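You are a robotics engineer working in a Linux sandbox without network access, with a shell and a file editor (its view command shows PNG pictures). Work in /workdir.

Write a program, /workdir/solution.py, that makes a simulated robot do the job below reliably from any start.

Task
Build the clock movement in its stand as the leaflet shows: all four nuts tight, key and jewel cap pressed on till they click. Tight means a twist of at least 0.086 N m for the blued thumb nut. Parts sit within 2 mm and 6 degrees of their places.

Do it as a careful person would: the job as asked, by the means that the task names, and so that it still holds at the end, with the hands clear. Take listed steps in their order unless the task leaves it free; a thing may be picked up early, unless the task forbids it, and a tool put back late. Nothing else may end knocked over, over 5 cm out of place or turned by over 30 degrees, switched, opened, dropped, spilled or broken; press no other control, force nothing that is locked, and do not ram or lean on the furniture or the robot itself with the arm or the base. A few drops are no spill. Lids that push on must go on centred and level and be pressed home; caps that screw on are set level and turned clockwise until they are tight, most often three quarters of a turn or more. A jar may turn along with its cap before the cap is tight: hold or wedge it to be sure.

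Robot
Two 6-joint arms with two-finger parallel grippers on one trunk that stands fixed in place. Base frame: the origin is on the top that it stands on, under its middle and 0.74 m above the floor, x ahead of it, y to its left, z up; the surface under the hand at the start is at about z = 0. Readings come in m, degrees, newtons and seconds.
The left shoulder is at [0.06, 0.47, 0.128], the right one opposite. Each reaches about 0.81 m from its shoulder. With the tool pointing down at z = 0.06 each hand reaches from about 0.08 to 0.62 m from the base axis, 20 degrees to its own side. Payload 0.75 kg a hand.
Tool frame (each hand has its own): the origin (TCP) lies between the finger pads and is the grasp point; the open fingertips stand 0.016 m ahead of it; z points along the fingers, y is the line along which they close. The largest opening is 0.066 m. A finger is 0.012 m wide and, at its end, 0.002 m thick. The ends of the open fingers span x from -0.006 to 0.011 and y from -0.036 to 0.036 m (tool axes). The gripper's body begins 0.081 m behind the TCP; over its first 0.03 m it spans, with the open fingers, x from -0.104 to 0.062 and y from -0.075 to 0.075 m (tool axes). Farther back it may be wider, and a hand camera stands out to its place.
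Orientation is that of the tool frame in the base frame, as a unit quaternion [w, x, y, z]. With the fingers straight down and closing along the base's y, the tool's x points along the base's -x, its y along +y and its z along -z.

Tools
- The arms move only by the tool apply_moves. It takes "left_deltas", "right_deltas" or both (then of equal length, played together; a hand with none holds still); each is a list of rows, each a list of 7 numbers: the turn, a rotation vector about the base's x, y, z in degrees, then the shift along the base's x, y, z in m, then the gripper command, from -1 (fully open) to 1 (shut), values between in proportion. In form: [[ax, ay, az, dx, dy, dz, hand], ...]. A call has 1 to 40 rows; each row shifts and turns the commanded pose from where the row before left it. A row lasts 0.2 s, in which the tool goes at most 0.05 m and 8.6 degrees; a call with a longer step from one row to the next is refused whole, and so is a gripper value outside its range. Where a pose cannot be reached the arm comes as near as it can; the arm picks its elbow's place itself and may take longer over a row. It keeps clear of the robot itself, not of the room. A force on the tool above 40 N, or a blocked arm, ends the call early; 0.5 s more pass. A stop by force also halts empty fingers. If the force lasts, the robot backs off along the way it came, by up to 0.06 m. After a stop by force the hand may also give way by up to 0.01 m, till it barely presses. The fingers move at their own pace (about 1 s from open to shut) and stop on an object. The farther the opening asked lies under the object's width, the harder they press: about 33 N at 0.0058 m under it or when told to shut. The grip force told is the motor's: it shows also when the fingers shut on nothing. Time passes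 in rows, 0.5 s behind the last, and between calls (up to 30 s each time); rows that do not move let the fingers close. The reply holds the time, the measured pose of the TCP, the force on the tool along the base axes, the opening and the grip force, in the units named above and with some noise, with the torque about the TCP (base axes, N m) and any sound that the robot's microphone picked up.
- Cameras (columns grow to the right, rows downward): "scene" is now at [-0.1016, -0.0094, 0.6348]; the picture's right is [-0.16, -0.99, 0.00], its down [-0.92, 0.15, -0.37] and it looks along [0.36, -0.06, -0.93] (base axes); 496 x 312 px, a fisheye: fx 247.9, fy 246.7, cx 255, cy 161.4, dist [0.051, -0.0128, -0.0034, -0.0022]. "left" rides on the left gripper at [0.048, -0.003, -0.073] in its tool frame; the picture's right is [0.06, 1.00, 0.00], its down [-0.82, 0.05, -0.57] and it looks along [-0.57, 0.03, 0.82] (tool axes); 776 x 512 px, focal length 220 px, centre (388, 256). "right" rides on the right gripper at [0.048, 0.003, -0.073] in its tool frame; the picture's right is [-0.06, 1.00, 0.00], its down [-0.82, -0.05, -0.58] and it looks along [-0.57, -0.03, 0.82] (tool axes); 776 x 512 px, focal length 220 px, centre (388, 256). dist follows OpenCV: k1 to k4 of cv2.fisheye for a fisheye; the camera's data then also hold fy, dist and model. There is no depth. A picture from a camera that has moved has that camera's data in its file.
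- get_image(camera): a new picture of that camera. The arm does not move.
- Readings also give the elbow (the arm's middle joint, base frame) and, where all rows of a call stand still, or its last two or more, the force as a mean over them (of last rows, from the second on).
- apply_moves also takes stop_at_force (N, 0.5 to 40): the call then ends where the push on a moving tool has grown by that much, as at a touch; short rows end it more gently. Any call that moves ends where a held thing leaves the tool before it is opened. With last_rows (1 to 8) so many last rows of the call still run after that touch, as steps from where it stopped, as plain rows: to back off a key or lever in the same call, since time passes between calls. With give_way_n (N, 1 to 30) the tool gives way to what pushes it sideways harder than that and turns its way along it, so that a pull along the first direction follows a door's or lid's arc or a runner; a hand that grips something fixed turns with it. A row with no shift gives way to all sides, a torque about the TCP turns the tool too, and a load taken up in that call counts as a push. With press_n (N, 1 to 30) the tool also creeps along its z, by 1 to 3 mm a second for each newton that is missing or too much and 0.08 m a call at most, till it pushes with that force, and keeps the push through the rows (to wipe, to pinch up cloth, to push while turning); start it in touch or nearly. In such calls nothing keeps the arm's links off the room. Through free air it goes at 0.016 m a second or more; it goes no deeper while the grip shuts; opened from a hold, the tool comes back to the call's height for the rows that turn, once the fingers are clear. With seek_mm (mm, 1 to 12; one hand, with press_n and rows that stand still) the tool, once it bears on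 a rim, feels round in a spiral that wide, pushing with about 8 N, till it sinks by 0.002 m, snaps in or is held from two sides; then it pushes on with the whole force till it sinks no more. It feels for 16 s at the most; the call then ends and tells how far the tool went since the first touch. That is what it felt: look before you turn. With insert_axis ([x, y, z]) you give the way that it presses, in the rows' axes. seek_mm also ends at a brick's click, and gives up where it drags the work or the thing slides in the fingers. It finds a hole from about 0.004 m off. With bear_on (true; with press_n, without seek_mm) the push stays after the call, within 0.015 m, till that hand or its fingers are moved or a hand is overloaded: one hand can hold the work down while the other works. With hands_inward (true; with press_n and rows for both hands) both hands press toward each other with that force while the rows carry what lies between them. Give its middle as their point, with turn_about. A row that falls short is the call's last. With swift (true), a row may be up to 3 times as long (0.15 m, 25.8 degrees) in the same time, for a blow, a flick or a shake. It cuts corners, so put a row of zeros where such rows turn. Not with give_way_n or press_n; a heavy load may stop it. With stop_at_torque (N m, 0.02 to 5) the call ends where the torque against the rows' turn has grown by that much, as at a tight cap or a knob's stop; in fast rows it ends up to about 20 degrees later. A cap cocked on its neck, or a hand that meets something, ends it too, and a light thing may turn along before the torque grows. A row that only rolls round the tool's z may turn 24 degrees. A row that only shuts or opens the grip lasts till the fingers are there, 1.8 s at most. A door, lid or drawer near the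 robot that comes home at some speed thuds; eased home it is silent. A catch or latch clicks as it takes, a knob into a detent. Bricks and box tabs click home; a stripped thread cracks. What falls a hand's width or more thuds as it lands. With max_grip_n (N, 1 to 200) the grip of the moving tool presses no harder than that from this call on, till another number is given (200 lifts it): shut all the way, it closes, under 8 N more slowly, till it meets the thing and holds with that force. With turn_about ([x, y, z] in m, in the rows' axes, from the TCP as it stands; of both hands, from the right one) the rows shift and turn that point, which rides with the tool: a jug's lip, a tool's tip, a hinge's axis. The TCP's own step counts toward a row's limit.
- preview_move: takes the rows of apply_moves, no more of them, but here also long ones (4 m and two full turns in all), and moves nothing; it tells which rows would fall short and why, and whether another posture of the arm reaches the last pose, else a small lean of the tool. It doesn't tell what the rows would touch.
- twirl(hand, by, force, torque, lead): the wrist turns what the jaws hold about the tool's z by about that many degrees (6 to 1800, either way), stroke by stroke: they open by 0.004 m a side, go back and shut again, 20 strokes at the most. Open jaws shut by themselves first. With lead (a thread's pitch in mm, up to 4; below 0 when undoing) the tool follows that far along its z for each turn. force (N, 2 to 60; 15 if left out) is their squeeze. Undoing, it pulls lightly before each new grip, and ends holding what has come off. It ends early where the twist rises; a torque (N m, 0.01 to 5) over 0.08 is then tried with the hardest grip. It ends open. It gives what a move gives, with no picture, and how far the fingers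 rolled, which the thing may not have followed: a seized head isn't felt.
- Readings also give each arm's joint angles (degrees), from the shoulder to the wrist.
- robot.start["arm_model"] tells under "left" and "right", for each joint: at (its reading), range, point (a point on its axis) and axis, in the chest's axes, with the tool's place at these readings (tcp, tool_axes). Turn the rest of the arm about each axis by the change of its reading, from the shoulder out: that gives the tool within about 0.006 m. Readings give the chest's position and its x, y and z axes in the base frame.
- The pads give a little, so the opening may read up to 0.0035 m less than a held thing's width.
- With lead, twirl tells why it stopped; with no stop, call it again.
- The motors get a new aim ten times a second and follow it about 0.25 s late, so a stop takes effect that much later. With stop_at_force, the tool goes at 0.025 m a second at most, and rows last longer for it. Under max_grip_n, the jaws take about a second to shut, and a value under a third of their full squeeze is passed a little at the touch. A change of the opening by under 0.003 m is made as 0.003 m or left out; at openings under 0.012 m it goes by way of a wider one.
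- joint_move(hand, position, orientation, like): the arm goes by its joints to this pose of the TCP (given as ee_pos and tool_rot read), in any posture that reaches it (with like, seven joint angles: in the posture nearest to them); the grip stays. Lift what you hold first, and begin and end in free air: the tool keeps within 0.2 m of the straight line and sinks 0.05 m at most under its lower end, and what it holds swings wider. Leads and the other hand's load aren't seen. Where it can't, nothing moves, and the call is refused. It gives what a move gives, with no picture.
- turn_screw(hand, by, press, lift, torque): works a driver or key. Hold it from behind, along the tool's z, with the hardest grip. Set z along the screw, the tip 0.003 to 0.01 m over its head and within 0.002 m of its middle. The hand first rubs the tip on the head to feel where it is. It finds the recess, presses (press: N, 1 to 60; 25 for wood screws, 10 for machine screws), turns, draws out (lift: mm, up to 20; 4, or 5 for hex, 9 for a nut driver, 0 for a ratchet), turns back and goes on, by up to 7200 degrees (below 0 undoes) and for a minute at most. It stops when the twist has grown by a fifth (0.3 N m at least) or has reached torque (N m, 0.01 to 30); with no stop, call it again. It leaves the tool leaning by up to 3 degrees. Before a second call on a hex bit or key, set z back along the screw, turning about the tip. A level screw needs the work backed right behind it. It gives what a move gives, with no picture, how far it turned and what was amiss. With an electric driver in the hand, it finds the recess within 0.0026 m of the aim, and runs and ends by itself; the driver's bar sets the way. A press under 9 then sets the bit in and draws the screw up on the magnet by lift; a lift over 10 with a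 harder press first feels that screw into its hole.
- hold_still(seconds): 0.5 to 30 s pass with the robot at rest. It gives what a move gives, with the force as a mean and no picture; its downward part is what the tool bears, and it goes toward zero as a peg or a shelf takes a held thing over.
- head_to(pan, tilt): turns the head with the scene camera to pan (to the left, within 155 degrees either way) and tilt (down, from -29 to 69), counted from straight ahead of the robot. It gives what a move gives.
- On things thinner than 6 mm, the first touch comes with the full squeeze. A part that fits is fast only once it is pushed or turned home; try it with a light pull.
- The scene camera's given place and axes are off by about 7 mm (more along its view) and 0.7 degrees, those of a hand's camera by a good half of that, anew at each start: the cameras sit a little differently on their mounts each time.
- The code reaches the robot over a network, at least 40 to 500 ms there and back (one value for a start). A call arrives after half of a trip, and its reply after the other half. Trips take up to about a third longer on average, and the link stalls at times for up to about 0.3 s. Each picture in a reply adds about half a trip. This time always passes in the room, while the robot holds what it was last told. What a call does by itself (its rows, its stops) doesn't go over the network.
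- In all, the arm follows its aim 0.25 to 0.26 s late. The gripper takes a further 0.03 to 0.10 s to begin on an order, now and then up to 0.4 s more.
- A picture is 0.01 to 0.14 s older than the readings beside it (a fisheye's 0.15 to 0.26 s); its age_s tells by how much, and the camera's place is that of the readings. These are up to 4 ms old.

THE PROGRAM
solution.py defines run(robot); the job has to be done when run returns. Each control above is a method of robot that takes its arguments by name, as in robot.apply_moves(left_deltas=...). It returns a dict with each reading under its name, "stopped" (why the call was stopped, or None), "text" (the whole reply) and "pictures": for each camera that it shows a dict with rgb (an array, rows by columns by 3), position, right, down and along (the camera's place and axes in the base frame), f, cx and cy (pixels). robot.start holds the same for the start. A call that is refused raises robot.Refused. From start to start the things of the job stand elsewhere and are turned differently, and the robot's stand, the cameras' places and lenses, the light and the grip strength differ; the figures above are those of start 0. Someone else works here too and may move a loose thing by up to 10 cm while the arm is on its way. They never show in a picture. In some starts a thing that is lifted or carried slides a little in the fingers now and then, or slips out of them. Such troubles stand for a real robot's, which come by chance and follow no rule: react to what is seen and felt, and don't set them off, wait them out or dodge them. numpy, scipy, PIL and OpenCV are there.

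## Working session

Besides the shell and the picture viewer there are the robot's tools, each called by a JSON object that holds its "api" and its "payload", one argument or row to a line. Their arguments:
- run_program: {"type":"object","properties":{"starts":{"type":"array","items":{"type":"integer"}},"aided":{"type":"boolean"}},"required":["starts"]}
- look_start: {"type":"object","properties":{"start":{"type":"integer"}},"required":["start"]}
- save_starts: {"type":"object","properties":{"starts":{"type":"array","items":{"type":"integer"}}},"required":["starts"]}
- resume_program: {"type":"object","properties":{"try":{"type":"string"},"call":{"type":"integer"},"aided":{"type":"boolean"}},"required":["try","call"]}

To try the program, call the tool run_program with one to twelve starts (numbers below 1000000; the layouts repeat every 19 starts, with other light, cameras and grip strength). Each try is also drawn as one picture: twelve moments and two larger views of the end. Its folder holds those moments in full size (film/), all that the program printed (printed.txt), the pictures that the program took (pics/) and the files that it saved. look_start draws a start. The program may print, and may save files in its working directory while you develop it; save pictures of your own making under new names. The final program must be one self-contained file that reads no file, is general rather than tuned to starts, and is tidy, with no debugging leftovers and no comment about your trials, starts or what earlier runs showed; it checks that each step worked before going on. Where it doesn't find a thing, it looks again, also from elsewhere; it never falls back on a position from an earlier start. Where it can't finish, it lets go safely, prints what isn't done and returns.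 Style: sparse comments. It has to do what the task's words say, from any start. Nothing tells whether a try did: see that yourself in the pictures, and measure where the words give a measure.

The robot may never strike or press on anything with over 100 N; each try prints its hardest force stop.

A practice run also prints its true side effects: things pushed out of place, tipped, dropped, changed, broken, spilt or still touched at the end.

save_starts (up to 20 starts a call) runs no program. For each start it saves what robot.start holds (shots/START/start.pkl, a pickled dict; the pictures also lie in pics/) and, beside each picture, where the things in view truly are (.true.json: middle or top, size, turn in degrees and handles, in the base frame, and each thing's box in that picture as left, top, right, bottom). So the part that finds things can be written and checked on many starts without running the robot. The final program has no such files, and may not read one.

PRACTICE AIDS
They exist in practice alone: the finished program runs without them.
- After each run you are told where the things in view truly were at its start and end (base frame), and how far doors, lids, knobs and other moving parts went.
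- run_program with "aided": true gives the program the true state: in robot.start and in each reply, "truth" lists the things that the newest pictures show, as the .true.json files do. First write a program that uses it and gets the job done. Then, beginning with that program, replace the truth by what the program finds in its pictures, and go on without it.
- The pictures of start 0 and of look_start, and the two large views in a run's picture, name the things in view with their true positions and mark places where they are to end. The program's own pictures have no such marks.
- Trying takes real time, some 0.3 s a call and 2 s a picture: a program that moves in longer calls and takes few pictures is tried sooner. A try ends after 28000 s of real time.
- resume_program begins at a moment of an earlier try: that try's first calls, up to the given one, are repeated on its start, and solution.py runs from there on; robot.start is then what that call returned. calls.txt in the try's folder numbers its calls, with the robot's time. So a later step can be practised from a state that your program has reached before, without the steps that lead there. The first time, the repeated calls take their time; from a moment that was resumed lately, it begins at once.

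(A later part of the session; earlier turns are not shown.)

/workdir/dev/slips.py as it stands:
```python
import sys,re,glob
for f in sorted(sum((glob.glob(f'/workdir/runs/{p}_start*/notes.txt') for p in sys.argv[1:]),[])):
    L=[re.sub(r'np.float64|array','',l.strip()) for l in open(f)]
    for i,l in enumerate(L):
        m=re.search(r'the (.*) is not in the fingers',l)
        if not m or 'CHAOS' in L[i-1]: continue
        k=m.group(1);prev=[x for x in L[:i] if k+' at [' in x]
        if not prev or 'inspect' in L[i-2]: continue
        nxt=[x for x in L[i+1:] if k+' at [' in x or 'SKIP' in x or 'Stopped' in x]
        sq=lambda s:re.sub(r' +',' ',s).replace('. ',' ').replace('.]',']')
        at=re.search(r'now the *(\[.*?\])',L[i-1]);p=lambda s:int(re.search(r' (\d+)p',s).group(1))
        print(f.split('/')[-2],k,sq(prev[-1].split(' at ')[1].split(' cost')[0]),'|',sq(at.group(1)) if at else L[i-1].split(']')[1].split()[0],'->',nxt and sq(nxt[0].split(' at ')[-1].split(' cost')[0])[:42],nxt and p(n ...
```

```bash
cd /workdir; cat src/d_shapes.py; cat dev/story.py dev/vw.py dev/at.py dev/hv.py
```

```text
PLATE_TOP = 24.0
ARBOR = (-50.2, 0.0)
PINS = [(-22.0, 0.0), (2.66, 0.0), (24.3, 0.0), (43.45, 0.0), (62.5, 0.0)]
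STUDS = [(x, y) for x in (-50.2, 13.5) for y in (-33.1, 33.1)]
FINGER_OUTLINE = [(-25.2, 6.6, -50), (-1.6, 0, 15.2), (7.3, 0.1, 15.5), (8.2, 1.7, 15.5), (17.2, 21.2, -29),
                  (25.5, 19, -38), (25.5, 200, -38)]


def finger_shape(width):
    shape = Shape(1.3)
    for side in (-1, 1):
        for a, b, outward in (((6.4, 0.11, 15.43), (-0.7, 0.01, 15.22), (0, -side, 0)),
                              ((-2.3, 0.2, 13.2), (-22.9, 5.96, -43.5), (0, -side, 0)),
                              ((8.5, 2.27, 14.04), (15.03, 16.49, -18.23), (1, 0, 0))):
            shape.line(*[(x, side * (width / 2 + y), z) for x, y, z in (a, b)], outward, sign=-1)
    return shape


def plate_shape(pins=True):
    shape, long, wide, corner = Shape(2.0), 78, 42, 8.2
    for k in (-1, 1):
        shape.line((corner - long, k * wide, 0), (long - corner, k * wide, 0), (0, k, 0), sign=1)
        shape.line((k * long, corner - wide, 0), (k * long, wide - corner, 0), (k, 0, 0), sign=1)
        shape.line((-80, k * 49.85, -5), (80, k * 49.85, -5), (0, k, 0), weight=0.5)
        shape.line((k * 87.75, -44, -5), (k * 87.75, 44, -5), (k, 0, 0), weight=0.5)
    for (i, j), start in zip(((1, 1), (-1, 1), (-1, -1), (1, -1)), (0, 90, 180, 270)):
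        shape.ring(corner, 0, (i * (long - corner), j * (wide - corner)), (start, start + 90), sign=1)
    posts = [(ARBOR, 2.25, 62, 1.45), (PINS[4], 1.27, 57.7, 0.7)]
    posts += [(at, 1.27, 43.1, 0.7) for at in PINS[:4]] + [(at, 2.25, 53, 1.6) for at in STUDS]
    for at, radius, height, tip in posts * pins:
        shape.wall(radius, 1, 38, at).ring(radius, 0, at, sign=-1).ring(tip, height, at, weight=2)
        shape.solid(radius, 0, height - 1.5, at).solid(tip, 0, height, at)
    return shape


def tube(shape, radius, z0, z1, bore=0.0, foot=0.5):
    shape.wall(radius, z0 + 0.3, z1 - 0.3).solid(radius, z0, z1).ring(radius, z1)
    if foot:
        shape.ring(radius, z0, weight=foot)
    if bore:
        shape.ring(bore, z1, sign=-1, weight=2, face=UP)
    return shape


def barrel_shape():
    shape = tube(tube(Shape(1.5), 4.97, 16.1, 20, 2.6), 20.8, 3.4, 16.1)
    return shape.ring(23.4, 3.4, weight=0.4).solid(23.4, 0.8, 3.4).underside(3.9, (5, 0), (19.6, 0.8), (23.4, 0.8))


def wheel_shape(level, outer, inner):
    shape = tube(Shape(1.0), 3.55, level + 1, 37, 1.41, foot=0).ring(outer, level, weight=0.4)
    shape.ring(inner, level, face=UP).underside(1.41, (inner, level - 2)).solid(outer, level - 2, level, bore=inner)
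    shape.ring(5.66, level, weight=0.5).solid(5.4, level - 2, level)
    return shape.wall(4.4, 1, level - 4, weight=0.7).solid(4.4, 0, level - 2).ring(4.4, 0, weight=0.3)


def anchor_shape():
    shape = Shape(0.8).wall(3.87, 0.3, 36.7, weight=0.5).ring(3.87, 0, weight=0.5).ring(3.87, 37)
    shape.solid(3.87, 0, 37).ring(1.48, 37, sign=-1, weight=2)
    for k in (-1, 1):
        knees = np.array([(-0.05, 3.8 * k), (-4.97, 11.78 * k), (-12.98, 14.08 * k)])
        for a, b in zip(knees, knees[1:]):
            bar(shape, a, b, 1.49, 29.9, 32, 0.8)
    return shape


def bar(shape, a, b, half, z0, z1, trim):
    a, b = np.array(a, float), np.array(b, float)
    along = np.r_[unit(b - a), 0]
    for out in (np.cross(UP, along), np.cross(along, UP)):
        for z, weight in ((z1, 1), (z0, 0.5)):
            shape.line(np.r_[a, z] + out * half + along * trim, np.r_[b, z] + out * half - along * trim, out, weight=weight)
    for t in np.linspace(0, 1, int(norm(b - a) / half * 1.2) + 2):
        shape.solid(half, z0, z1, a + (b - a) * t)


def pillar_shape():
    shape = Shape(1.0).wall(4.75, 5, 15).wall(4.75, 23, 33).wall(5.55, 18, 20).solid(4.75, 0, 35)
    shape.ring(5.45, 37.5).wall(5.45, 35, 37.5).solid(5.45, 35, 37.5, bore=3.6).ring(3.43, 38, sign=-1, weight=1.5, face=UP)
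    return shape.ring(5.45, 0.5).wall(5.45, 0.5, 3).solid(5.45, 0.5, 3).ring(3.43, 0, sign=-1, weight=1.5, face=-UP)


def bridge_shape(plain, jewelled, bars):
    shape = Shape(1.2)
    for at in plain + jewelled:
        shape.ring(6.8, 5, at).ring(6.8, 0, at, weight=0.5).solid(6.8, 0, 5, at)
        if at in plain:
            shape.ring(2.85, 5, at, weight=1.5).underside(4.05, at=at)
        else:
            shape.ring(3.7, 5, at, weight=1.5).ring(1.94, 5, at, sign=-1).underside(3.1, at=at)
    for a, b in bars:
        bar(shape, a, b, 4.85, 0, 4.6, 6)
    return shape


def nut_shape():
    shape = tube(Shape(1.0), 9, 3.9, 11, 2.77, foot=0.4).solid(6, 0, 3.9).wall(6, 0.3, 3.6, face=-UP)
    return shape.underside(3.3, (6, 0), (6, 3.9), (9, 3.9))


def ratchet_shape():
    return tube(Shape(1.0), 6.44, 3.6, 8, 2.64).ring(14.5, 3.6).ring(14.5, 0.7).solid(14.5, 0.7, 3.6).underside(3.7, (6.2, 0))


def balance_shape():
    shape = tube(Shape(1.0), 4.24, 6, 9, 1.52, foot=0).solid(4.24, 0, 9).solid(16.04, 3, 6.1, bore=13.2)
    return shape.ring(16.04, 6.1).ring(13.2, 6.1).ring(16.04, 3, weight=0.6).underside(3.0, (13.2, 3), (4.24, 0), (16.04, 3))


def cap_shape():
    return tube(Shape(0.8), 5.5, 0, 7.66, foot=0.6).ring(2.73, 8, weight=1.5).underside(2.4)


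def key_shape():
    shape = Shape(1.0).wall(4.74, 0.3, 16).solid(4.74, 0, 16).ring(4.74, 0).ring(3.87, 20.1, weight=0.7).solid(3.87, 0, 20.1)
    for at in ((-12.65, 22.2), (12.65, 22.2)):
        shape.solid(9.25, -1.8, 1.8, at, upright=True)
        for k in (-1, 1):
            shape.ring(9.25, 1.8 * k, at, upright=True)
    return shape


class Kind:
    """A kind of part. Grips are (fingertips' place, width, cost), seats are (x, y, z, top of the pin)."""

    def __init__(self, name, shape, grips, seats, period=0, headings=None, entry=3.0, crown=0.0):
        self.name, self.shape, self.grips, self.seats, self.period = name, shape, grips, seats, period
        self.headings, self.entry, self.crown = headings or range(0, 360, 15), entry, crown
        self.cloud = shape.cloud()
        self.height = self.cloud[:, 2].max()
        self.middle = np.array([0, 0, self.height / 2])
        self.radius = np.hypot(*self.cloud[:, :2].T).max()
        self.spins = range(0, 360, period or 15)


def wheel_kind(name, pin, level, outer, inner, tips, *grips):
    return Kind(name, wheel_shape(level, outer, inner), [((0, 0, tips), 7, 0), *grips], [(*PINS[pin], 0, 43.1)])


PLATE, PLATE_RIM = plate_shape(), plate_shape(False)
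ENDS, JEWELS = [(0, -33.1), (0, 33.1)], [(x - 13.5, 0) for x, _ in PINS]
SPOKES = [((0, 0), end) for end in ENDS]
BAR_GRIPS = [((0, y, 1.5), 9.7, 0) for y in (-17, 17)]
BARREL = Kind("spring barrel", barrel_shape(), [((0, 0, 7), 41.6, 0)], [(*ARBOR, 0, 62)])
LARGE = wheel_kind("large wheel", 0, 19.55, 20.05, 17.16, 28)
MEDIUM = wheel_kind("medium wheel", 1, 23.6, 17, 14.16, 29.5)
SMALL = wheel_kind("small wheel", 2, 27.65, 14.5, 11.63, 32)
ESCAPE = wheel_kind("escape wheel", 3, 31.65, 10.35, 8.07, 34.3, ((0, 0, 27), 21, 1))
ANCHOR = Kind("pallet anchor", anchor_shape(), [((0, 0, z), 7.7, cost) for z, cost in ((34.6, 0), (20, 2), (13, 3), (6, 4))],
              [(*PINS[4], 0, 57.7)], 360)
PILLAR = Kind("pillar", pillar_shape(), [((0, 0, 28), 10, 0)], [(*at, 0, 53) for at in STUDS])
CROSS = Kind("cross bridge", bridge_shape(ENDS, JEWELS, SPOKES + [JEWELS[:2], JEWELS[2:4], JEWELS[3:]]), BAR_GRIPS,
             [(13.5, 0, 38, 57.7)], 360, (90, 270), 7.5)
STRAIGHT = Kind("straight bridge", bridge_shape(ENDS + [(0, 0)], [], SPOKES), BAR_GRIPS, [(*ARBOR, 38, 62)], 180, (90, 270), 12)
NUT = Kind("thumb nut", nut_shape(), [((0, 0, 6), 18.5, 0)], [(*at, 43, 53) for at in STUDS], entry=2.5)
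BALANCE = Kind("balance wheel", balance_shape(), [((0, 0, 2.2), 32, 0), ((0, 0, 3.5), 32, 0.7)], [(*PINS[4], 43, 57.7)])
RATCHET = Kind("ratchet wheel", ratchet_shape(), [((0, 0, 5.4), 12.9, 0)], [(*ARBOR, 43, 62)])
CAP = Kind("jewel cap", cap_shape(), [((0, 0, 3.5), 11.5, 0)], [(*PINS[4], 53.3, 57.7)], entry=1.5, crown=8)
KEY = Kind("winding key", key_shape(), [((0, 0, 11), 9.5, 0), ((0, 0, 4.5), 9.5, 0.5)], [(*ARBOR, 51, 62)], 180, (0, 90, 180, 270), crown=20.1)
BRIDGES, WHEELS = (CROSS, STRAIGHT), (LARGE, MEDIUM, SMALL, ESCAPE)
UNDERSIDE_GRIPS = {BARREL: [((0, 0, 7), 46.8, 0)], NUT: [((0, 0, 8), 18.5, 0)], BALANCE: [((0, 0, 6.5), 32, 0)],
                   RATCHET: [((0, 0, 3.5), 29, 0)], CAP: [((0, 0, 4.5), 11.5, 0)],
                   **dict.fromkeys(BRIDGES, [((0, y, 3.3), 9.7, 0) for y in (-17, 17)]),
                   **dict.fromkeys(WHEELS, [((0, 0, 8), 8, 0)])}
LOOSE = {ANCHOR: 15.0, KEY: 2.5}
ORDER = [BARREL, *WHEELS, ANCHOR, PILLAR, *BRIDGES, NUT, BALANCE, RATCHET, CAP, KEY]
import sys,re
run=sys.argv[1];want=sys.argv[2] if len(sys.argv)>2 else '';lim=int(sys.argv[3]) if len(sys.argv)>3 else 999
out=[];cur='';kind=''
def sq(s): return re.sub(r'\s+',' ',re.sub(r'np.float64|array|[()\']|\.(?=[ \],])|,','',s)).replace('[ ','[').strip()
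for l in open(f'/workdir/runs/{run}/notes.txt'):
    m=re.match(r'\[\d+s (\d+)p (\d+)m\]\s+(.*)',l)
    if not m: continue
    p,t=m[1],m[3]
    a=re.match(r'(.*) at (\[.*?\]) tilt (\d+) (\w)\w+ (\S+) (\S+) cost (\S+) (.*)',t)
    if a:
        out.append((kind,cur));kind=a[1];g=sq(a[8]).replace('RELAY ','>').replace('direct','D')
        cur=f"{p}p {kind.split()[0 if 'wheel' in kind or 'bridge' in kind else -1]} {sq(a[2])} t{a[3]} {a[4]} {a[5]}/{a[6]} c{a[7]} {g}"
    elif t.startswith('reach'):
        v=sq(t).replace(']','').split();cur+=f' z{v[6]}/{v[7]}'
    elif t.startswith('sight'): cur+=' s'+t.split()[1][1:]
    elif t.startswith('flipped'): cur+=' f'+t.split()[1][1:]
    elif 'Trying again' in t: cur+=' !'+t.split('again: ')[1].replace('the ','').replace(kind,'').replace('  ',' ').strip()[:28]
    elif t.startswith('identify'):
        f=lambda s:' '.join(f"{sq(x[0])} t{x[1]} {x[2][1:]}" for x in re.findall(r'array\((\[.*?\])\), (\d+), (?:np.float64\()?([\d.]+)',s))
        x,y=t.split('->');cur+=f" id{t.split()[2]}<{f(x)}|{f(y)}>"
    elif t.startswith('LAB drop'): cur+=' DROP'+t.split()[-1]
    elif 'left the tool' in t: cur+=' SLIP'
    elif t.startswith('STOPPED'): cur+=' STOP'
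    elif t.startswith('drag'): cur+=' DRAG'
    elif t.startswith('LAB survey'): cur+=' SURVEY'
    elif t.startswith('PRINT'): cur+=' ##'+t[6:50]
out.append((kind,cur))
for l in [c for k,c in out if re.search(want,k)][:lim]: print(l)
from phys import *
def logof(run): return pickle.load(open(f'/workdir/runs/{run}/log.pkl','rb'))[0]
if __name__=='__main__':
    L=logof(sys.argv[1]);r=float(sys.argv[2]);ims=[]
    for n in sys.argv[3:]:
        e=L[int(n)-1];v=view_of(e);P=apply(v.arm.tool,[3,0,15+r*.35]);ims.append(zoom(v,P,r,420,n))
    grid(ims,3,'/workdir/v/a.png')
from vw import *
# at.py RUN x y z radius n... (repeat groups separated by /)
ims=[]
for g in ' '.join(sys.argv[1:]).split('/'):
    a=g.split();L=logof(a[0]);P=np.array(a[1:4],float)
    for n in a[5:]: ims.append(zoom(view_of(L[int(n)-1]),P,float(a[4]),330,n))
grid(ims,4,'/workdir/v/a.png')
from vw import *
ims=[];args=sys.argv[1:]
for a in args:
    if '_' in a: L=logof(a);continue
    e=L[int(a)-1];v=view_of(e);k=[k for k in ORDER if k.name==e['kind']][0];w=v.arm.tool@e['after']
    ims+=[draw(v,[(k.shape,w)],size=400,label=a)]
grid(ims,3,'/workdir/v/a.png')
```

```bash
cd /workdir; python dev/story.py 041_start126 'anchor|nut|balance' 60 | cut -c1-260; echo; python dev/story.py 041_start119 'escape' 90 | cut -c1-260; echo; python dev/story.py 041_start122 'small' 90 | cut -c1-260; echo;  python dev/story.py 041_start117 'nut|balance' 90 | cut -c1-260; python dev/slips.py 041 | tail -20
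```

```text
95p anchor [297 168 28] t1 l 300/32 c5.9 D s.67 s.66 z0.2/-0.1 SLIP !is not in fingers. id0<[322 158 12] t86 .37|[322 158 11] t88 .45>
106p anchor [322 158 11] t88 l 210/-55 c12.7 D s.57 s.45 z-6.5/13.6 !fingers did not get down bes id0<[323 161 13] t91 .35|[323 160 12] t88 .43>
116p anchor [323 160 12] t88 l 210/-62 c13.7 D s.48 s.45 z-4/11.0 SLIP !is not in fingers. id0<[311 170 13] t89 .44|[311 170 14] t90 .51>
127p anchor [311 170 14] t90 l 210/-55 c15.3 D s.59 s.57 z-2.3/9.2 !is not in fingers. id0<[320 176 13] t89 .39|[321 177 14] t89 .49>
137p anchor [321 177 14] t89 l 210/-45 c11.5 D s.56 s.53 z-2.6/10.0 !is not in fingers. id0<[326 186 13] t88 .39|[326 186 13] t90 .48>
147p anchor [326 186 13] t90 l 30/55 c12.8 D s.52 s.48 z-1.6/8.2 !is not in fingers. id0<[333 189 14] t89 .36|[334 188 14] t90 .43>
157p anchor [334 188 14] t90 l 210/-45 c14.8 D s.57 s.54 z-16.9/9.4 !fingers did not get down bes id0<[337 186 14] t90 .36|[337 184 14] t91 .44> DRAG id0<|> id0<|> id0<|> id12<[392 -96 22] t0 .42 [364 182 14] t90 .3|[392 -96 21] t0 .66> id0<[217 -347 15] t0 .4
241p anchor [363 181 14] t91 l 30/55 c16.4 D s.55 s.52 z-2.9/10.2 !is not in fingers. id0<[369 180 17] t96 .26|[369 177 14] t91 .38>
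251p anchor [369 177 14] t91 l 210/-62 c18.0 D s.49 s.5 z-1.3/9.0
301p nut [316 -138 7] t0 r 120/10 c0.4 D s.93 s.91 z-0.1/1.8
309p nut [315 -137 7] t0 r 15/10 c0.0 D s.08 !is not where it was. id0<|> id1<|>
327p nut [177 -340 15] t0 r 45/0 c2.3 D s.91 s.85 z-0.5/-0.4
335p nut [69 -41 7] t0 r 315/-22 c2.2 D s.87 s.88 z-0.4/-2.0 SLIP SLIP
343p nut [69 -41 6] t0 r 330/-22 c1.9 D s.02 !is not where it was. id0<|> id0<|> id0<|> id4<|> id0<|> id0<|> id5<|>
453p nut [217 -347 15] t0 r 45/10 c0.0 D s.1 !is not where it was. id1<|>
460p nut [199 -248 14] t0 r 60/0 c0.5 D s.9 s.89 z0.8/-0.3
470p balance [60 307 5] t0 l 120/20 c3.6 D s.8 s.77 z-1.6/13.2 !is not in fingers. id1<|>
478p balance [61 310 5] t0 l 45/32 c3.0 D s.79 s.74 z-0/-1.7

103p escape [187 223 20] t0 l 270/20 c3.9 D s.73 s.67 z1/-3.0 !has turned in fingers.
108p escape [129 278 19] t1 l 30/32 c5.1 D s.59 s.59 z0/-0.4 !is not in fingers. id0<[100 284 9] t75 .46|[101 283 11] t80 .51>
118p escape [101 283 11] t80 l 180/-70 c8.2 >[186 4 4] 79 s.4 !is not where it was. id0<[101 283 8] t77 .44|[101 283 9] t80 .51>
127p escape [101 283 9] t80 l 180/-80 c8.6 >[186 4 4] 79 s.28 !is not where it was. id0<[101 283 9] t76 .44|[101 284 9] t79 .53>
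136p escape [101 284 9] t79 l 180/-90 c9.1 >[186 4 4] 79 s.39 !is not where it was. id0<[101 284 9] t76 .44|[101 284 8] t77 .5> DRAG id0<[104 287 9] t74 .45|[104 287 9] t77 .51>
153p escape [104 287 9] t77 l 180/-100 c9.8 >[181 9 4] 79 s.29 !is not where it was. id0<[104 287 9] t76 .43|[104 287 9] t79 .51>
162p escape [104 287 9] t79 l 345/80 c10.2 >[160 9 4] 79 s.66 s.6 z-0.5/1.8 SLIP !is not in fingers. id0<[104 287 9] t76 .44|[104 287 10] t79 .6>
173p escape [104 287 10] t79 l 180/-110 c10.7 >[181 9 4] 79 s.56 s.51 z-0.5/0.4 id0<[463 -1 23] t36 .38|> id0<[173 -7 8] t79 .33|[173 -8 8] t76 .31>
187p escape [173 -8 8] t76 r 195/-45 c5.6 D s.36 s.38 z0.1/-1.4

81p small [177 58 19] t0 r 75/10 c0.3 D s.01 !is not where it was. id0<[107 67 17] t138 .63|[107 66 17] t138 .61>
90p small [107 66 17] t138 r 150/-80 c17.5 >[151 26 4] 69 s.51 s.52 z0.5/2.1 id0<[151 10 13] t67 .33|[151 10 12] t68 .48>
102p small [151 10 12] t68 r 345/32 c3.7 D s.43 s.4 !is not where it was. id0<[151 10 13] t67 .37|[151 10 12] t68 .46>
112p small [151 10 12] t68 r 165/-45 c4.6 D s.55 s.6 z2.5/-1.7

138p nut [194 -115 6] t0 r 30/20 c0.7 D s.86 s.85 z-0.3/0.3
146p nut [77 -142 6] t0 l 270/20 c1.0 D s.89 s.87 z0.9/-1.0
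154p nut [203 -179 6] t0 r 60/10 c0.0 D s.86 s.44 !is not where it was. id1<|>
162p nut [143 -116 6] t0 l 285/20 c0.5 D s.91 s.88 z0.7/-1.7
170p nut [379 -165 12] t87 r 345/55 c9.5 >[170 -121 0] 0 s.68 s.58 z1.9/1.0
174p nut [171 -120 7] t0 r 75/10 c0.0 D s.9 s.82 z-0.1/0.0
184p balance [259 276 11] t1 l 0/20 c1.8 D s.83 s.83 z1.2/-0.9 id3<[338 242 15] t91 .42|[338 243 15] t91 .45> !was caught on a peg.
223p balance [260 271 14] t0 l 45/32 c2.4 D s.86 s.8 z-0/-0.7 SLIP !is not in fingers.
041_start117 balance wheel [260 271 14] tilt 0 left 45 32 | [289 -62 92] -> [] [] p
041_start119 escape wheel [129 278 19] tilt 1 left 30 32 | reach -> [101 283 11] tilt 80 left 180 -70 8 p
041_start119 escape wheel [104 287 9] tilt 79 left 345 80 | [104 284 33] -> [104 287 10] tilt 79 left 180 -110 8 p
041_start126 pallet anchor [297 168 28] tilt 1 left 300 32 | [303 169 177] -> [322 158 11] tilt 88 left 210 -55 8 p
041_start126 pallet anchor [323 160 12] tilt 88 left 210 -62 | [331 130 181] -> [311 170 14] tilt 90 left 210 -55 8 p
041_start126 pallet anchor [311 170 14] tilt 90 left 210 -55 | reach -> [321 177 14] tilt 89 left 210 -45 8 p
041_start126 pallet anchor [321 177 14] tilt 89 left 210 -45 | reach -> [326 186 13] tilt 90 left 30 55 8 p
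041_start126 pallet anchor [326 186 13] tilt 90 left 30 55 | reach -> [334 188 14] tilt 90 left 210 -45 8 p
041_start126 pallet anchor [363 181 14] tilt 91 left 30 55 | reach -> [369 177 14] tilt 91 left 210 -62 8 p
041_start126 balance wheel [ 60 307 5] tilt 0 left 120 20 | reach -> [ 61 310 5] tilt 0 left 45 32 6 p
```

```bash
cd /workdir; cat src/f_plan.py src/i_scout.py
```

```text
TIP = np.array([2.9, 0.0, 15.3])
PITCHES = (-62, -55, -45, -35, -22, -10, 0, 10, 20, 32, 42, 55)
UNDERHAND = [sign * pitch for pitch in range(70, 181, 10) for sign in (1, -1)]
USUAL, FALLEN, PROPPED = range(3)
PLAYS = ((14, 0), (8, 0.8))
MAP_ORIGIN, MAP_SIZE = np.array([-150, -700]), np.array([950, 1400])


def cells(points):
    at = np.clip(points[..., :2] - MAP_ORIGIN + 0.5, 0, MAP_SIZE - 1).astype(int)
    return at[..., 0], at[..., 1]


def stamp(heights, points):
    np.maximum.at(heights, cells(points), points[:, 2])
    return heights


def widened(heights, margin):
    return cv2.dilate(heights, cv2.getStructuringElement(cv2.MORPH_ELLIPSE, (2 * margin + 1,) * 2))


def box_points(low, high, step):
    axes = [np.linspace(a, b, int((b - a) / step) + 2) for a, b in zip(low, high)]
    points = np.array(list(itertools.product(*axes)))
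    return points[((points == low) | (points == high)).any(1)]


@functools.lru_cache(None)
def finger_points(width):
    slices = [box_points((-1.6 - 0.3 * back, 0.1 * back, 15.3 - back),
                         (7.6 + 0.22 * back, min(1.7 + 0.44 * back, 28), 15.3 - back), 3 + back / 6)
              for back in (0, 2, 4, 7, 10, 14, 18, 24, 30, 38, 46, 56, 70)]
    one = np.unique(np.vstack(slices), axis=0) + [0, width / 2, 0]
    return np.vstack([one, one * [1, -1, 1]])


BODY = np.vstack([box_points(*corners, 14) for corners in (
    ((-28, -75, -100), (28, 75, -81)), ((36, -14, -100), (62, 14, -73)), ((-104, -25, -150), (-40, 25, -85)),
    ((-35, -35, -220), (35, 35, -150)))])
KNUCKLES = box_points((-28, -75, -90), (28, 75, -90), 30)
STAND = np.vstack([PLATE.cloud(), box_points((-88, -50, 0), (88, 50, 0), 0.7)])


class Part:
    """One loose part."""

    def __init__(self, kind, where, stage=USUAL):
        self.kind, self.pose, self.stage, self.merit = kind, where, stage, 0.5
        self.dropped = self.turned = False

    @property
    def middle(self):
        return apply(self.pose, self.kind.middle)

    @property
    def tilt(self):
        return angle_between(self.pose[:3, 2], UP)

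    def cloud(self):
        return apply(self.pose, self.kind.cloud)

    def squared(self):
        """Its pose, with a round part spun so that its y lies level and a pillar counted as right way up."""
        if self.kind is PILLAR and self.tilt > 90:
            return Part(self.kind, self.pose @ pose(rot_y(180), 2 * self.kind.middle)).squared()
        if self.kind.period:
            return self.pose
        return pose(rot_z(heading(self.pose[:3, 2]) * (self.tilt > 3)) @ rot_y(self.tilt * (self.tilt > 3)), self.pose[:3, 3])


class Room:
    """Height maps that tell how freely the hand can come down to a pose."""

    def __init__(self, heights):
        self.maps = [widened(heights, margin) for margin in (1, 3, 6, 10)]

    def crowding(self, tool, width, play):
        """0 where there is plenty of room, more where it is tight, None where the hand would touch, open or shut."""
        fingers, shut, body = apply(tool, finger_points(round(width + play))), finger_points(round(width)), apply(tool, BODY)
        free, free_shut = self.margins(fingers), self.margins(apply(tool, shut[shut[:, 2] < 3]))
        above = (body[:, 2] - self.maps[3][cells(body)]).min()
        if not free or not free_shut or above < 4:
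            return None
        return (0, 4, 1.2, 0.3, 0)[free] + 3 * (free_shut == 1) + 2 * max(0, 1 - above / 15)

    def margins(self, points):
        at = cells(points)
        return sum((points[:, 2] - heights[at]).min() > 0.8 for heights in self.maps)


def clearance(tool, width, heights):
    fingers = apply(tool, finger_points(round(width)))
    return (fingers[:, 2] - heights[cells(fingers)]).min()


class Grasp:
    """A way to hold a kind of part: the tool's pose in the part's frame."""

    def __init__(self, grip, yaw, pitch):
        self.point, self.width, self.cost = np.array(grip[0], float), grip[1], grip[2] + abs(pitch - 10) / 20 + 2 * (pitch > 40)
        axes = hand_axes(yaw, pitch)
        self.tool, self.yaw, self.pitch = pose(axes, self.point - axes @ TIP), yaw, pitch


def strain(arm, tool, rise=0.0):
    """How awkward a pose and the way up from it are for the arm; None if out of reach."""
    cost = 0.0
    for where in (tool, shifted(tool, UP * rise)):
        q = joints_for(arm.side, where, 590)
        if q is None or q[4] < 15:
            return None
        span = norm(where[:3, 3] - 200 * where[:3, 2] - shoulder(arm.side))
        cost = max(cost, max(0, span - 540) / 40 + max(0, 35 - q[4]) / 10 + (q[3] / 70) ** 2 + (q[5] / 170) ** 4)
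    elbow_room = np.hypot(*(apply(tool, KNUCKLES) - shoulder(arm.side))[:, :2].T).min()
    return cost + max(0, 136 - elbow_room) / 2 if elbow_room > 105 else None


def standoffs(arm, tool):
    """For a hand that leans back so far that its fingers hide the plate, the poses nearby from which it shows."""
    turned = rot_z(heading(tool[:3, 2]))
    tools = [shifted(tool, turned @ (x, y, 15)) for x, y in ((-85, 0), (-115, 55), (-115, -55), (-90, 75), (-90, -75))]
    return [tool for tool in tools if joints_for(arm.side, tool, 592) is not None]


class Site:
    """A part at a pose among other things, and the cost of holding it there."""

    def __init__(self, where, room, rise, cloud=np.zeros((0, 3)), topples=False):
        self.pose, self.room, self.rise, self.topples = where, room, rise, topples
        self.own = stamp(np.full(MAP_SIZE, -99, np.float32), cloud)

    def cost(self, arm, grasp, spin=0):
        tool = self.pose @ pose(rot_z(spin)) @ grasp.tool
        effort = strain(arm, tool, self.rise) if tool[2, 2] < -0.42 else None
        if effort is not None:
            for play, extra in PLAYS:
                crowding = self.room.crowding(tool, grasp.width, play)
                if crowding is not None and clearance(tool, grasp.width + play, self.own) > 0:
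                    grazing = np.clip(3 - clearance(tool, grasp.width + 4, self.own), 0, 3)
                    if self.topples:
                        grazing = 3 * grazing + np.clip(6 - clearance(tool, grasp.width + play, self.own), 0, 3)
                    yield effort + crowding + extra + grazing, play, spin

    def best(self, arm, grasp, spins=(0,)):
        """The least cost with its play of the fingers and its spin of the part."""
        return min((option for spin in spins for option in self.cost(arm, grasp, spin)), default=(np.inf, 0, 0))


class Plan:
    def __init__(self, arm, grasp, take, put, where):
        self.arm, self.grasp, self.cost = arm, grasp, grasp.cost + take[0] + put[0]
        self.opening, self.release = grasp.width + take[1], grasp.width + put[1]
        self.goal, self.spin = where, put[2]
        self.blind, self.short = grasp.pitch < -30, 0.0

    def sees_plate(self, rise):
        return not self.blind or standoffs(self.arm, shifted(self.goal @ pose(rot_z(self.spin)) @ self.grasp.tool, UP * rise))


def takes(arms, kind, source, grips, pitches):
    """The grasps that suit a site; of a round part, only the best heading for each grip and pitch."""
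    for arm, grip, pitch in itertools.product(arms, grips, pitches):
        grasps = [Grasp(grip, yaw, pitch) for yaw in kind.headings]
        options = sorted(((source.best(arm, grasp), grasp) for grasp in grasps), key=lambda option: option[0])
        for take, grasp in options if kind.period else options[:1]:
            if take[0] < np.inf:
                yield arm, grasp, take


def plans(options, goal, spins):
    """The ways to bring a part to a site with one of these takes, cheapest first."""
    found = [Plan(arm, grasp, take, goal.best(arm, grasp, spins), goal.pose) for arm, grasp, take in options]
    return sorted((plan for plan in found if plan.cost < np.inf), key=lambda plan: plan.cost)


def laid(kind, axes, spot, level):
    """The pose in which a part so turned has its middle over the spot and rests on the level."""
    points = kind.cloud @ axes.T
    middle = (points.min(0) + points.max(0)) / 2
    return pose(axes, (spot[0] - middle[0], spot[1] - middle[1], level - points[:, 2].min()))


def righting_plans(options, kind, room, spot):
    """The ways to let a part go over a spot as nearly upright as the hand can lean, best first."""
    found = []
    for (arm, grasp, take), yaw, lean in itertools.product(options, (-45, 0, 45), range(-60, 71, 10)):
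        axes = hand_axes(heading(spot - shoulder(arm.side)) + yaw, lean) @ grasp.tool[:3, :3].T
        for drop in (0, 8, 16, 24):
            where = laid(kind, axes, spot, drop)
            effort = strain(arm, where @ grasp.tool, 50)
            crowding = effort is not None and room.crowding(where @ grasp.tool, grasp.width, 14)
            if crowding is not None and effort is not None:
                cost = effort + crowding + drop / 8 + angle_between(axes[:, 2], UP) / 3
                found.append(Plan(arm, grasp, (take[0] - grasp.cost, *take[1:]), (cost, 14, 0), where))
                break
    return sorted(found, key=lambda plan: plan.cost)
class Scout(Bench):
    """Finding the loose parts."""

    layout = None

    def viewpoint(self, arm, spot, height, swivel, above):
        away = spot - shoulder(arm.side)
        for pitch in (20, 32, 5, -10, 42) if norm(away[:2]) > 230 else (-10, -20, 5):
            tool = aimed(arm, spot, hand_axes(heading(away) + swivel, pitch), height / np.cos(np.radians(pitch)), 105)
            for lift in (0, 25, 50):
                lifted = shifted(tool, UP * lift)
                q = joints_for(arm.side, lifted, 585)
                if q is not None and q[4] > 15 and above(lifted) > 25 and lifted[2, 3] > 80:
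                    return lifted
        return None

    def look_at(self, sights, height):
        """Takes a picture of each (spot, swivel of the hand) with the nearer arm that can."""
        # A leaflet is open at its ends, so it reaches farther than it hides the mat.
        above = self.headroom(cv2.dilate(fine(self.layout.tall), np.ones((1, 281))) if self.layout else 0)
        poses, views = {arm: [] for arm in self.arms}, []
        for spot, swivel in sights:
            for arm in sorted(self.arms, key=lambda arm: arm.side * spot[1]):
                tool = self.viewpoint(arm, spot * [1, 1, 0], height, swivel * arm.side, above)
                if tool is not None:
                    poses[arm].append(tool)
                    break
        for arm in sorted(self.arms, key=lambda arm: abs(arm.tool[1, 3])):
            while poses[arm]:
                self.park(self.other(arm))
                nearest = np.argmin([norm(gap(tool, arm.tool)) for tool in poses[arm]])
                if self.travel(arm, poses[arm].pop(nearest), 125):
                    views.append(self.look(arm))
        return views

    def bench_sights(self, turn_no):
        """Spots all over the bench; each further round looks from elsewhere."""
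        swivel, shift = ((0, 0), (50, 45), (-50, -35))[turn_no % 3]
        spots = [np.array([x, y, 0]) for x in np.linspace(85, self.plate[0, 3] + 205, 4) - max(shift, 0) * 0.5
                 for y in np.linspace(-420, 420, 8) + shift]
        spots = [spot for spot in spots if min(norm((spot - shoulder(side))[:2]) for side in (1, -1)) > 190]
        spots += [shoulder(side) + rot_z(side * angle)[:, 0] * 155 for side in (1, -1) for angle in (5, 38, 70, 100)]
        return [(spot, swivel) for spot in spots]

    def identify(self, layout, wanted, bar):
        """Adds the wanted parts that the layout shows, after a closer look at the doubtful ones."""
        wanted, spots = list(wanted), layout.spots()
        for _ in range(3):
            found = recognise(layout, wanted, spots, QUICK)
            sure = [part for part in found if part.merit > SURE and part.stage == USUAL]
            doubts = [part.middle * [1, 1, 0] for part in found if part not in sure]
            doubts += [spot for spot in spots if len(found) < len(wanted) and not covers(found, spot)][:3]
            for view in self.look_at(itertools.product(doubts, (-35, 35)), 150):
                layout.add(view)
            for part in sure:
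                wanted.remove(part.kind)
            closer = [part for part in recognise(layout, wanted, doubts, THOROUGH, [part for part in found if part not in sure]) if part.merit > bar]
            note('identify', len(spots), len(sure), [(p.kind.name, p.middle.round(), round(p.tilt), round(p.merit, 2)) for p in found if p not in sure], '->',
                 [(p.kind.name, p.middle.round(), round(p.tilt), round(p.merit, 2)) for p in closer])
            for part in closer:
                wanted.remove(part.kind)
            for part in sure + closer:
                self.parts.append(part)
                layout.explain(part)
            if not wanted or not doubts:
                break
            spots = [spot for spot in layout.spots() if all(norm(spot - doubt) > 15 for doubt in doubts)]

    def survey(self, wanted, turn_no, views, bar):
        """Maps the whole bench and finds all the wanted parts anew."""
        layout = Layout([*views, *self.look_at(self.bench_sights(turn_no), 195)], self.plate)
        self.parts, self.ground, self.layout = [], layout.bare(), layout
        self.identify(layout, wanted, bar)
        self.ground = layout.ground()
        layout.views = []

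    def search(self, wanted, near):
        """Looks for parts round a place, among the known ones."""
        sights = [(near, 0)] + [(near + rot_z(angle)[:, 0] * 85, swivel) for angle, swivel in zip(range(0, 360, 72), (30, -30) * 3)]
        layout = Layout(self.look_at(sights, 185), self.plate, self.layout)
        known = list(self.parts)
        for part in known:
            layout.explain(part)
        self.identify(layout, wanted, FAIR - 0.08)
        for part in self.parts:
            part.dropped |= part not in known
```

```bash
cd /workdir; grep -n -E '^\[[0-9]+s (10[6-9]|11[0-9]|12[7-9]|13[0-9]|14[0-9])p' runs/041_start126/notes.txt | cut -c1-170 | head -40; python dev/at.py 041_start126 322 165 12 45 100 103 107 108 117 118 128 129 138 139 148 149
```

```text
150:[709s 106p 454m] identify 7 0 [('pallet anchor', array([322., 158.,  12.]), 86, np.float64(0.37))] -> [('pallet anchor', array([322., 158.,  11.]), 88, np.float64(0.4
151:[713s 106p 454m] pallet anchor at [322. 158.  11.] tilt 88 left 210 -55 cost 12.7 direct
152:[726s 107p 457m]    sight 0.57 [ 2.9  1.2 -2.  -2.3  4.1 -1.9]
153:[727s 108p 459m]    sight 0.45 [ 0.3 -0.9  0.4 -1.2  1.1 -0.1]
154:[731s 108p 466m]    reach [ 0.4  0.1  0.4 -0.   0.3 -6.5] 13.6
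155:[732s 108p 467m] PRINT Trying again: the fingers did not get down beside the pallet anchor.
156:[796s 116p 486m] identify 7 0 [('pallet anchor', array([323., 161.,  13.]), 91, np.float64(0.35))] -> [('pallet anchor', array([323., 160.,  12.]), 88, np.float64(0.4
157:[800s 116p 486m] pallet anchor at [323. 160.  12.] tilt 88 left 210 -62 cost 13.7 direct
158:[811s 117p 489m]    sight 0.48 [ 2.8  0.9 -2.2 -1.7  3.8 -1.7]
159:[812s 118p 491m]    sight 0.45 [-0.6  0.  -0.4  0.8 -0.6  1.5]
160:[817s 118p 501m]    reach [ 0.3  0.1  0.2 -0.5 -0.1 -4. ] 11.0
161:[822s 119p 506m]    raised 0
162:[822s 119p 506m]    follow 1 0.73 [-24.1  -1.6  13.6] [-1.8 -3.3 -2.2] [0.13 0.3  0.32 0.23 0.63 0.66 0.69 0.68]
163:[823s 119p 507m]    STOPPED left stopped in row 7 (left hand): the held thing left the tool; the commanded pose is now the  [331. 130. 181.] [0.1 0.4 0. ]
164:[823s 119p 507m] PRINT Trying again: the pallet anchor is not in the fingers.
165:[858s 127p 526m] identify 7 0 [('pallet anchor', array([311., 170.,  13.]), 89, np.float64(0.44))] -> [('pallet anchor', array([311., 170.,  14.]), 90, np.float64(0.5
166:[862s 127p 526m] pallet anchor at [311. 170.  14.] tilt 90 left 210 -55 cost 15.3 direct
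167:[868s 128p 528m]    sight 0.59 [ 1.6 -0.9 -0.2  1.   2.4 -2.7]
168:[870s 129p 530m]    sight 0.57 [-1.3  0.9  0.  -0.7 -1.9  1.6]
169:[876s 129p 542m]    reach [-0.1  0.1  0.7  0.1  0.9 -2.3] 9.2
170:[877s 129p 544m] PRINT Trying again: the pallet anchor is not in the fingers.
171:[943s 137p 563m] identify 7 0 [('pallet anchor', array([320., 176.,  13.]), 89, np.float64(0.39))] -> [('pallet anchor', array([321., 177.,  14.]), 89, np.float64(0.4
172:[948s 137p 563m] pallet anchor at [321. 177.  14.] tilt 89 left 210 -45 cost 11.5 direct
173:[960s 138p 566m]    sight 0.56 [ 1.3 -2.1 -0.5  2.2  2.7 -2.4]
174:[961s 139p 568m]    sight 0.53 [-1.3  1.4  0.1 -1.8 -2.1  1.8]
175:[967s 139p 579m]    reach [-0.3  0.3  0.5 -0.6  1.1 -2.6] 10.0
176:[968s 139p 581m] PRINT Trying again: the pallet anchor is not in the fingers.
177:[1032s 147p 600m] identify 9 0 [('pallet anchor', array([326., 186.,  13.]), 88, np.float64(0.39))] -> [('pallet anchor', array([326., 186.,  13.]), 90, np.float64(0.
178:[1036s 147p 600m] pallet anchor at [326. 186.  13.] tilt 90 left 30 55 cost 12.8 direct
179:[1046s 148p 602m]    sight 0.52 [ 0.9 -1.2 -0.2 -0.   0.1  0.3]
180:[1047s 149p 604m]    sight 0.48 [-1.1 -1.7 -0.1  0.   0.2  0.5]
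181:[1052s 149p 614m]    reach [-0.2  0.   0.5  0.1  0.3 -1.6] 8.2
182:[1053s 149p 616m] PRINT Trying again: the pallet anchor is not in the fingers.
```

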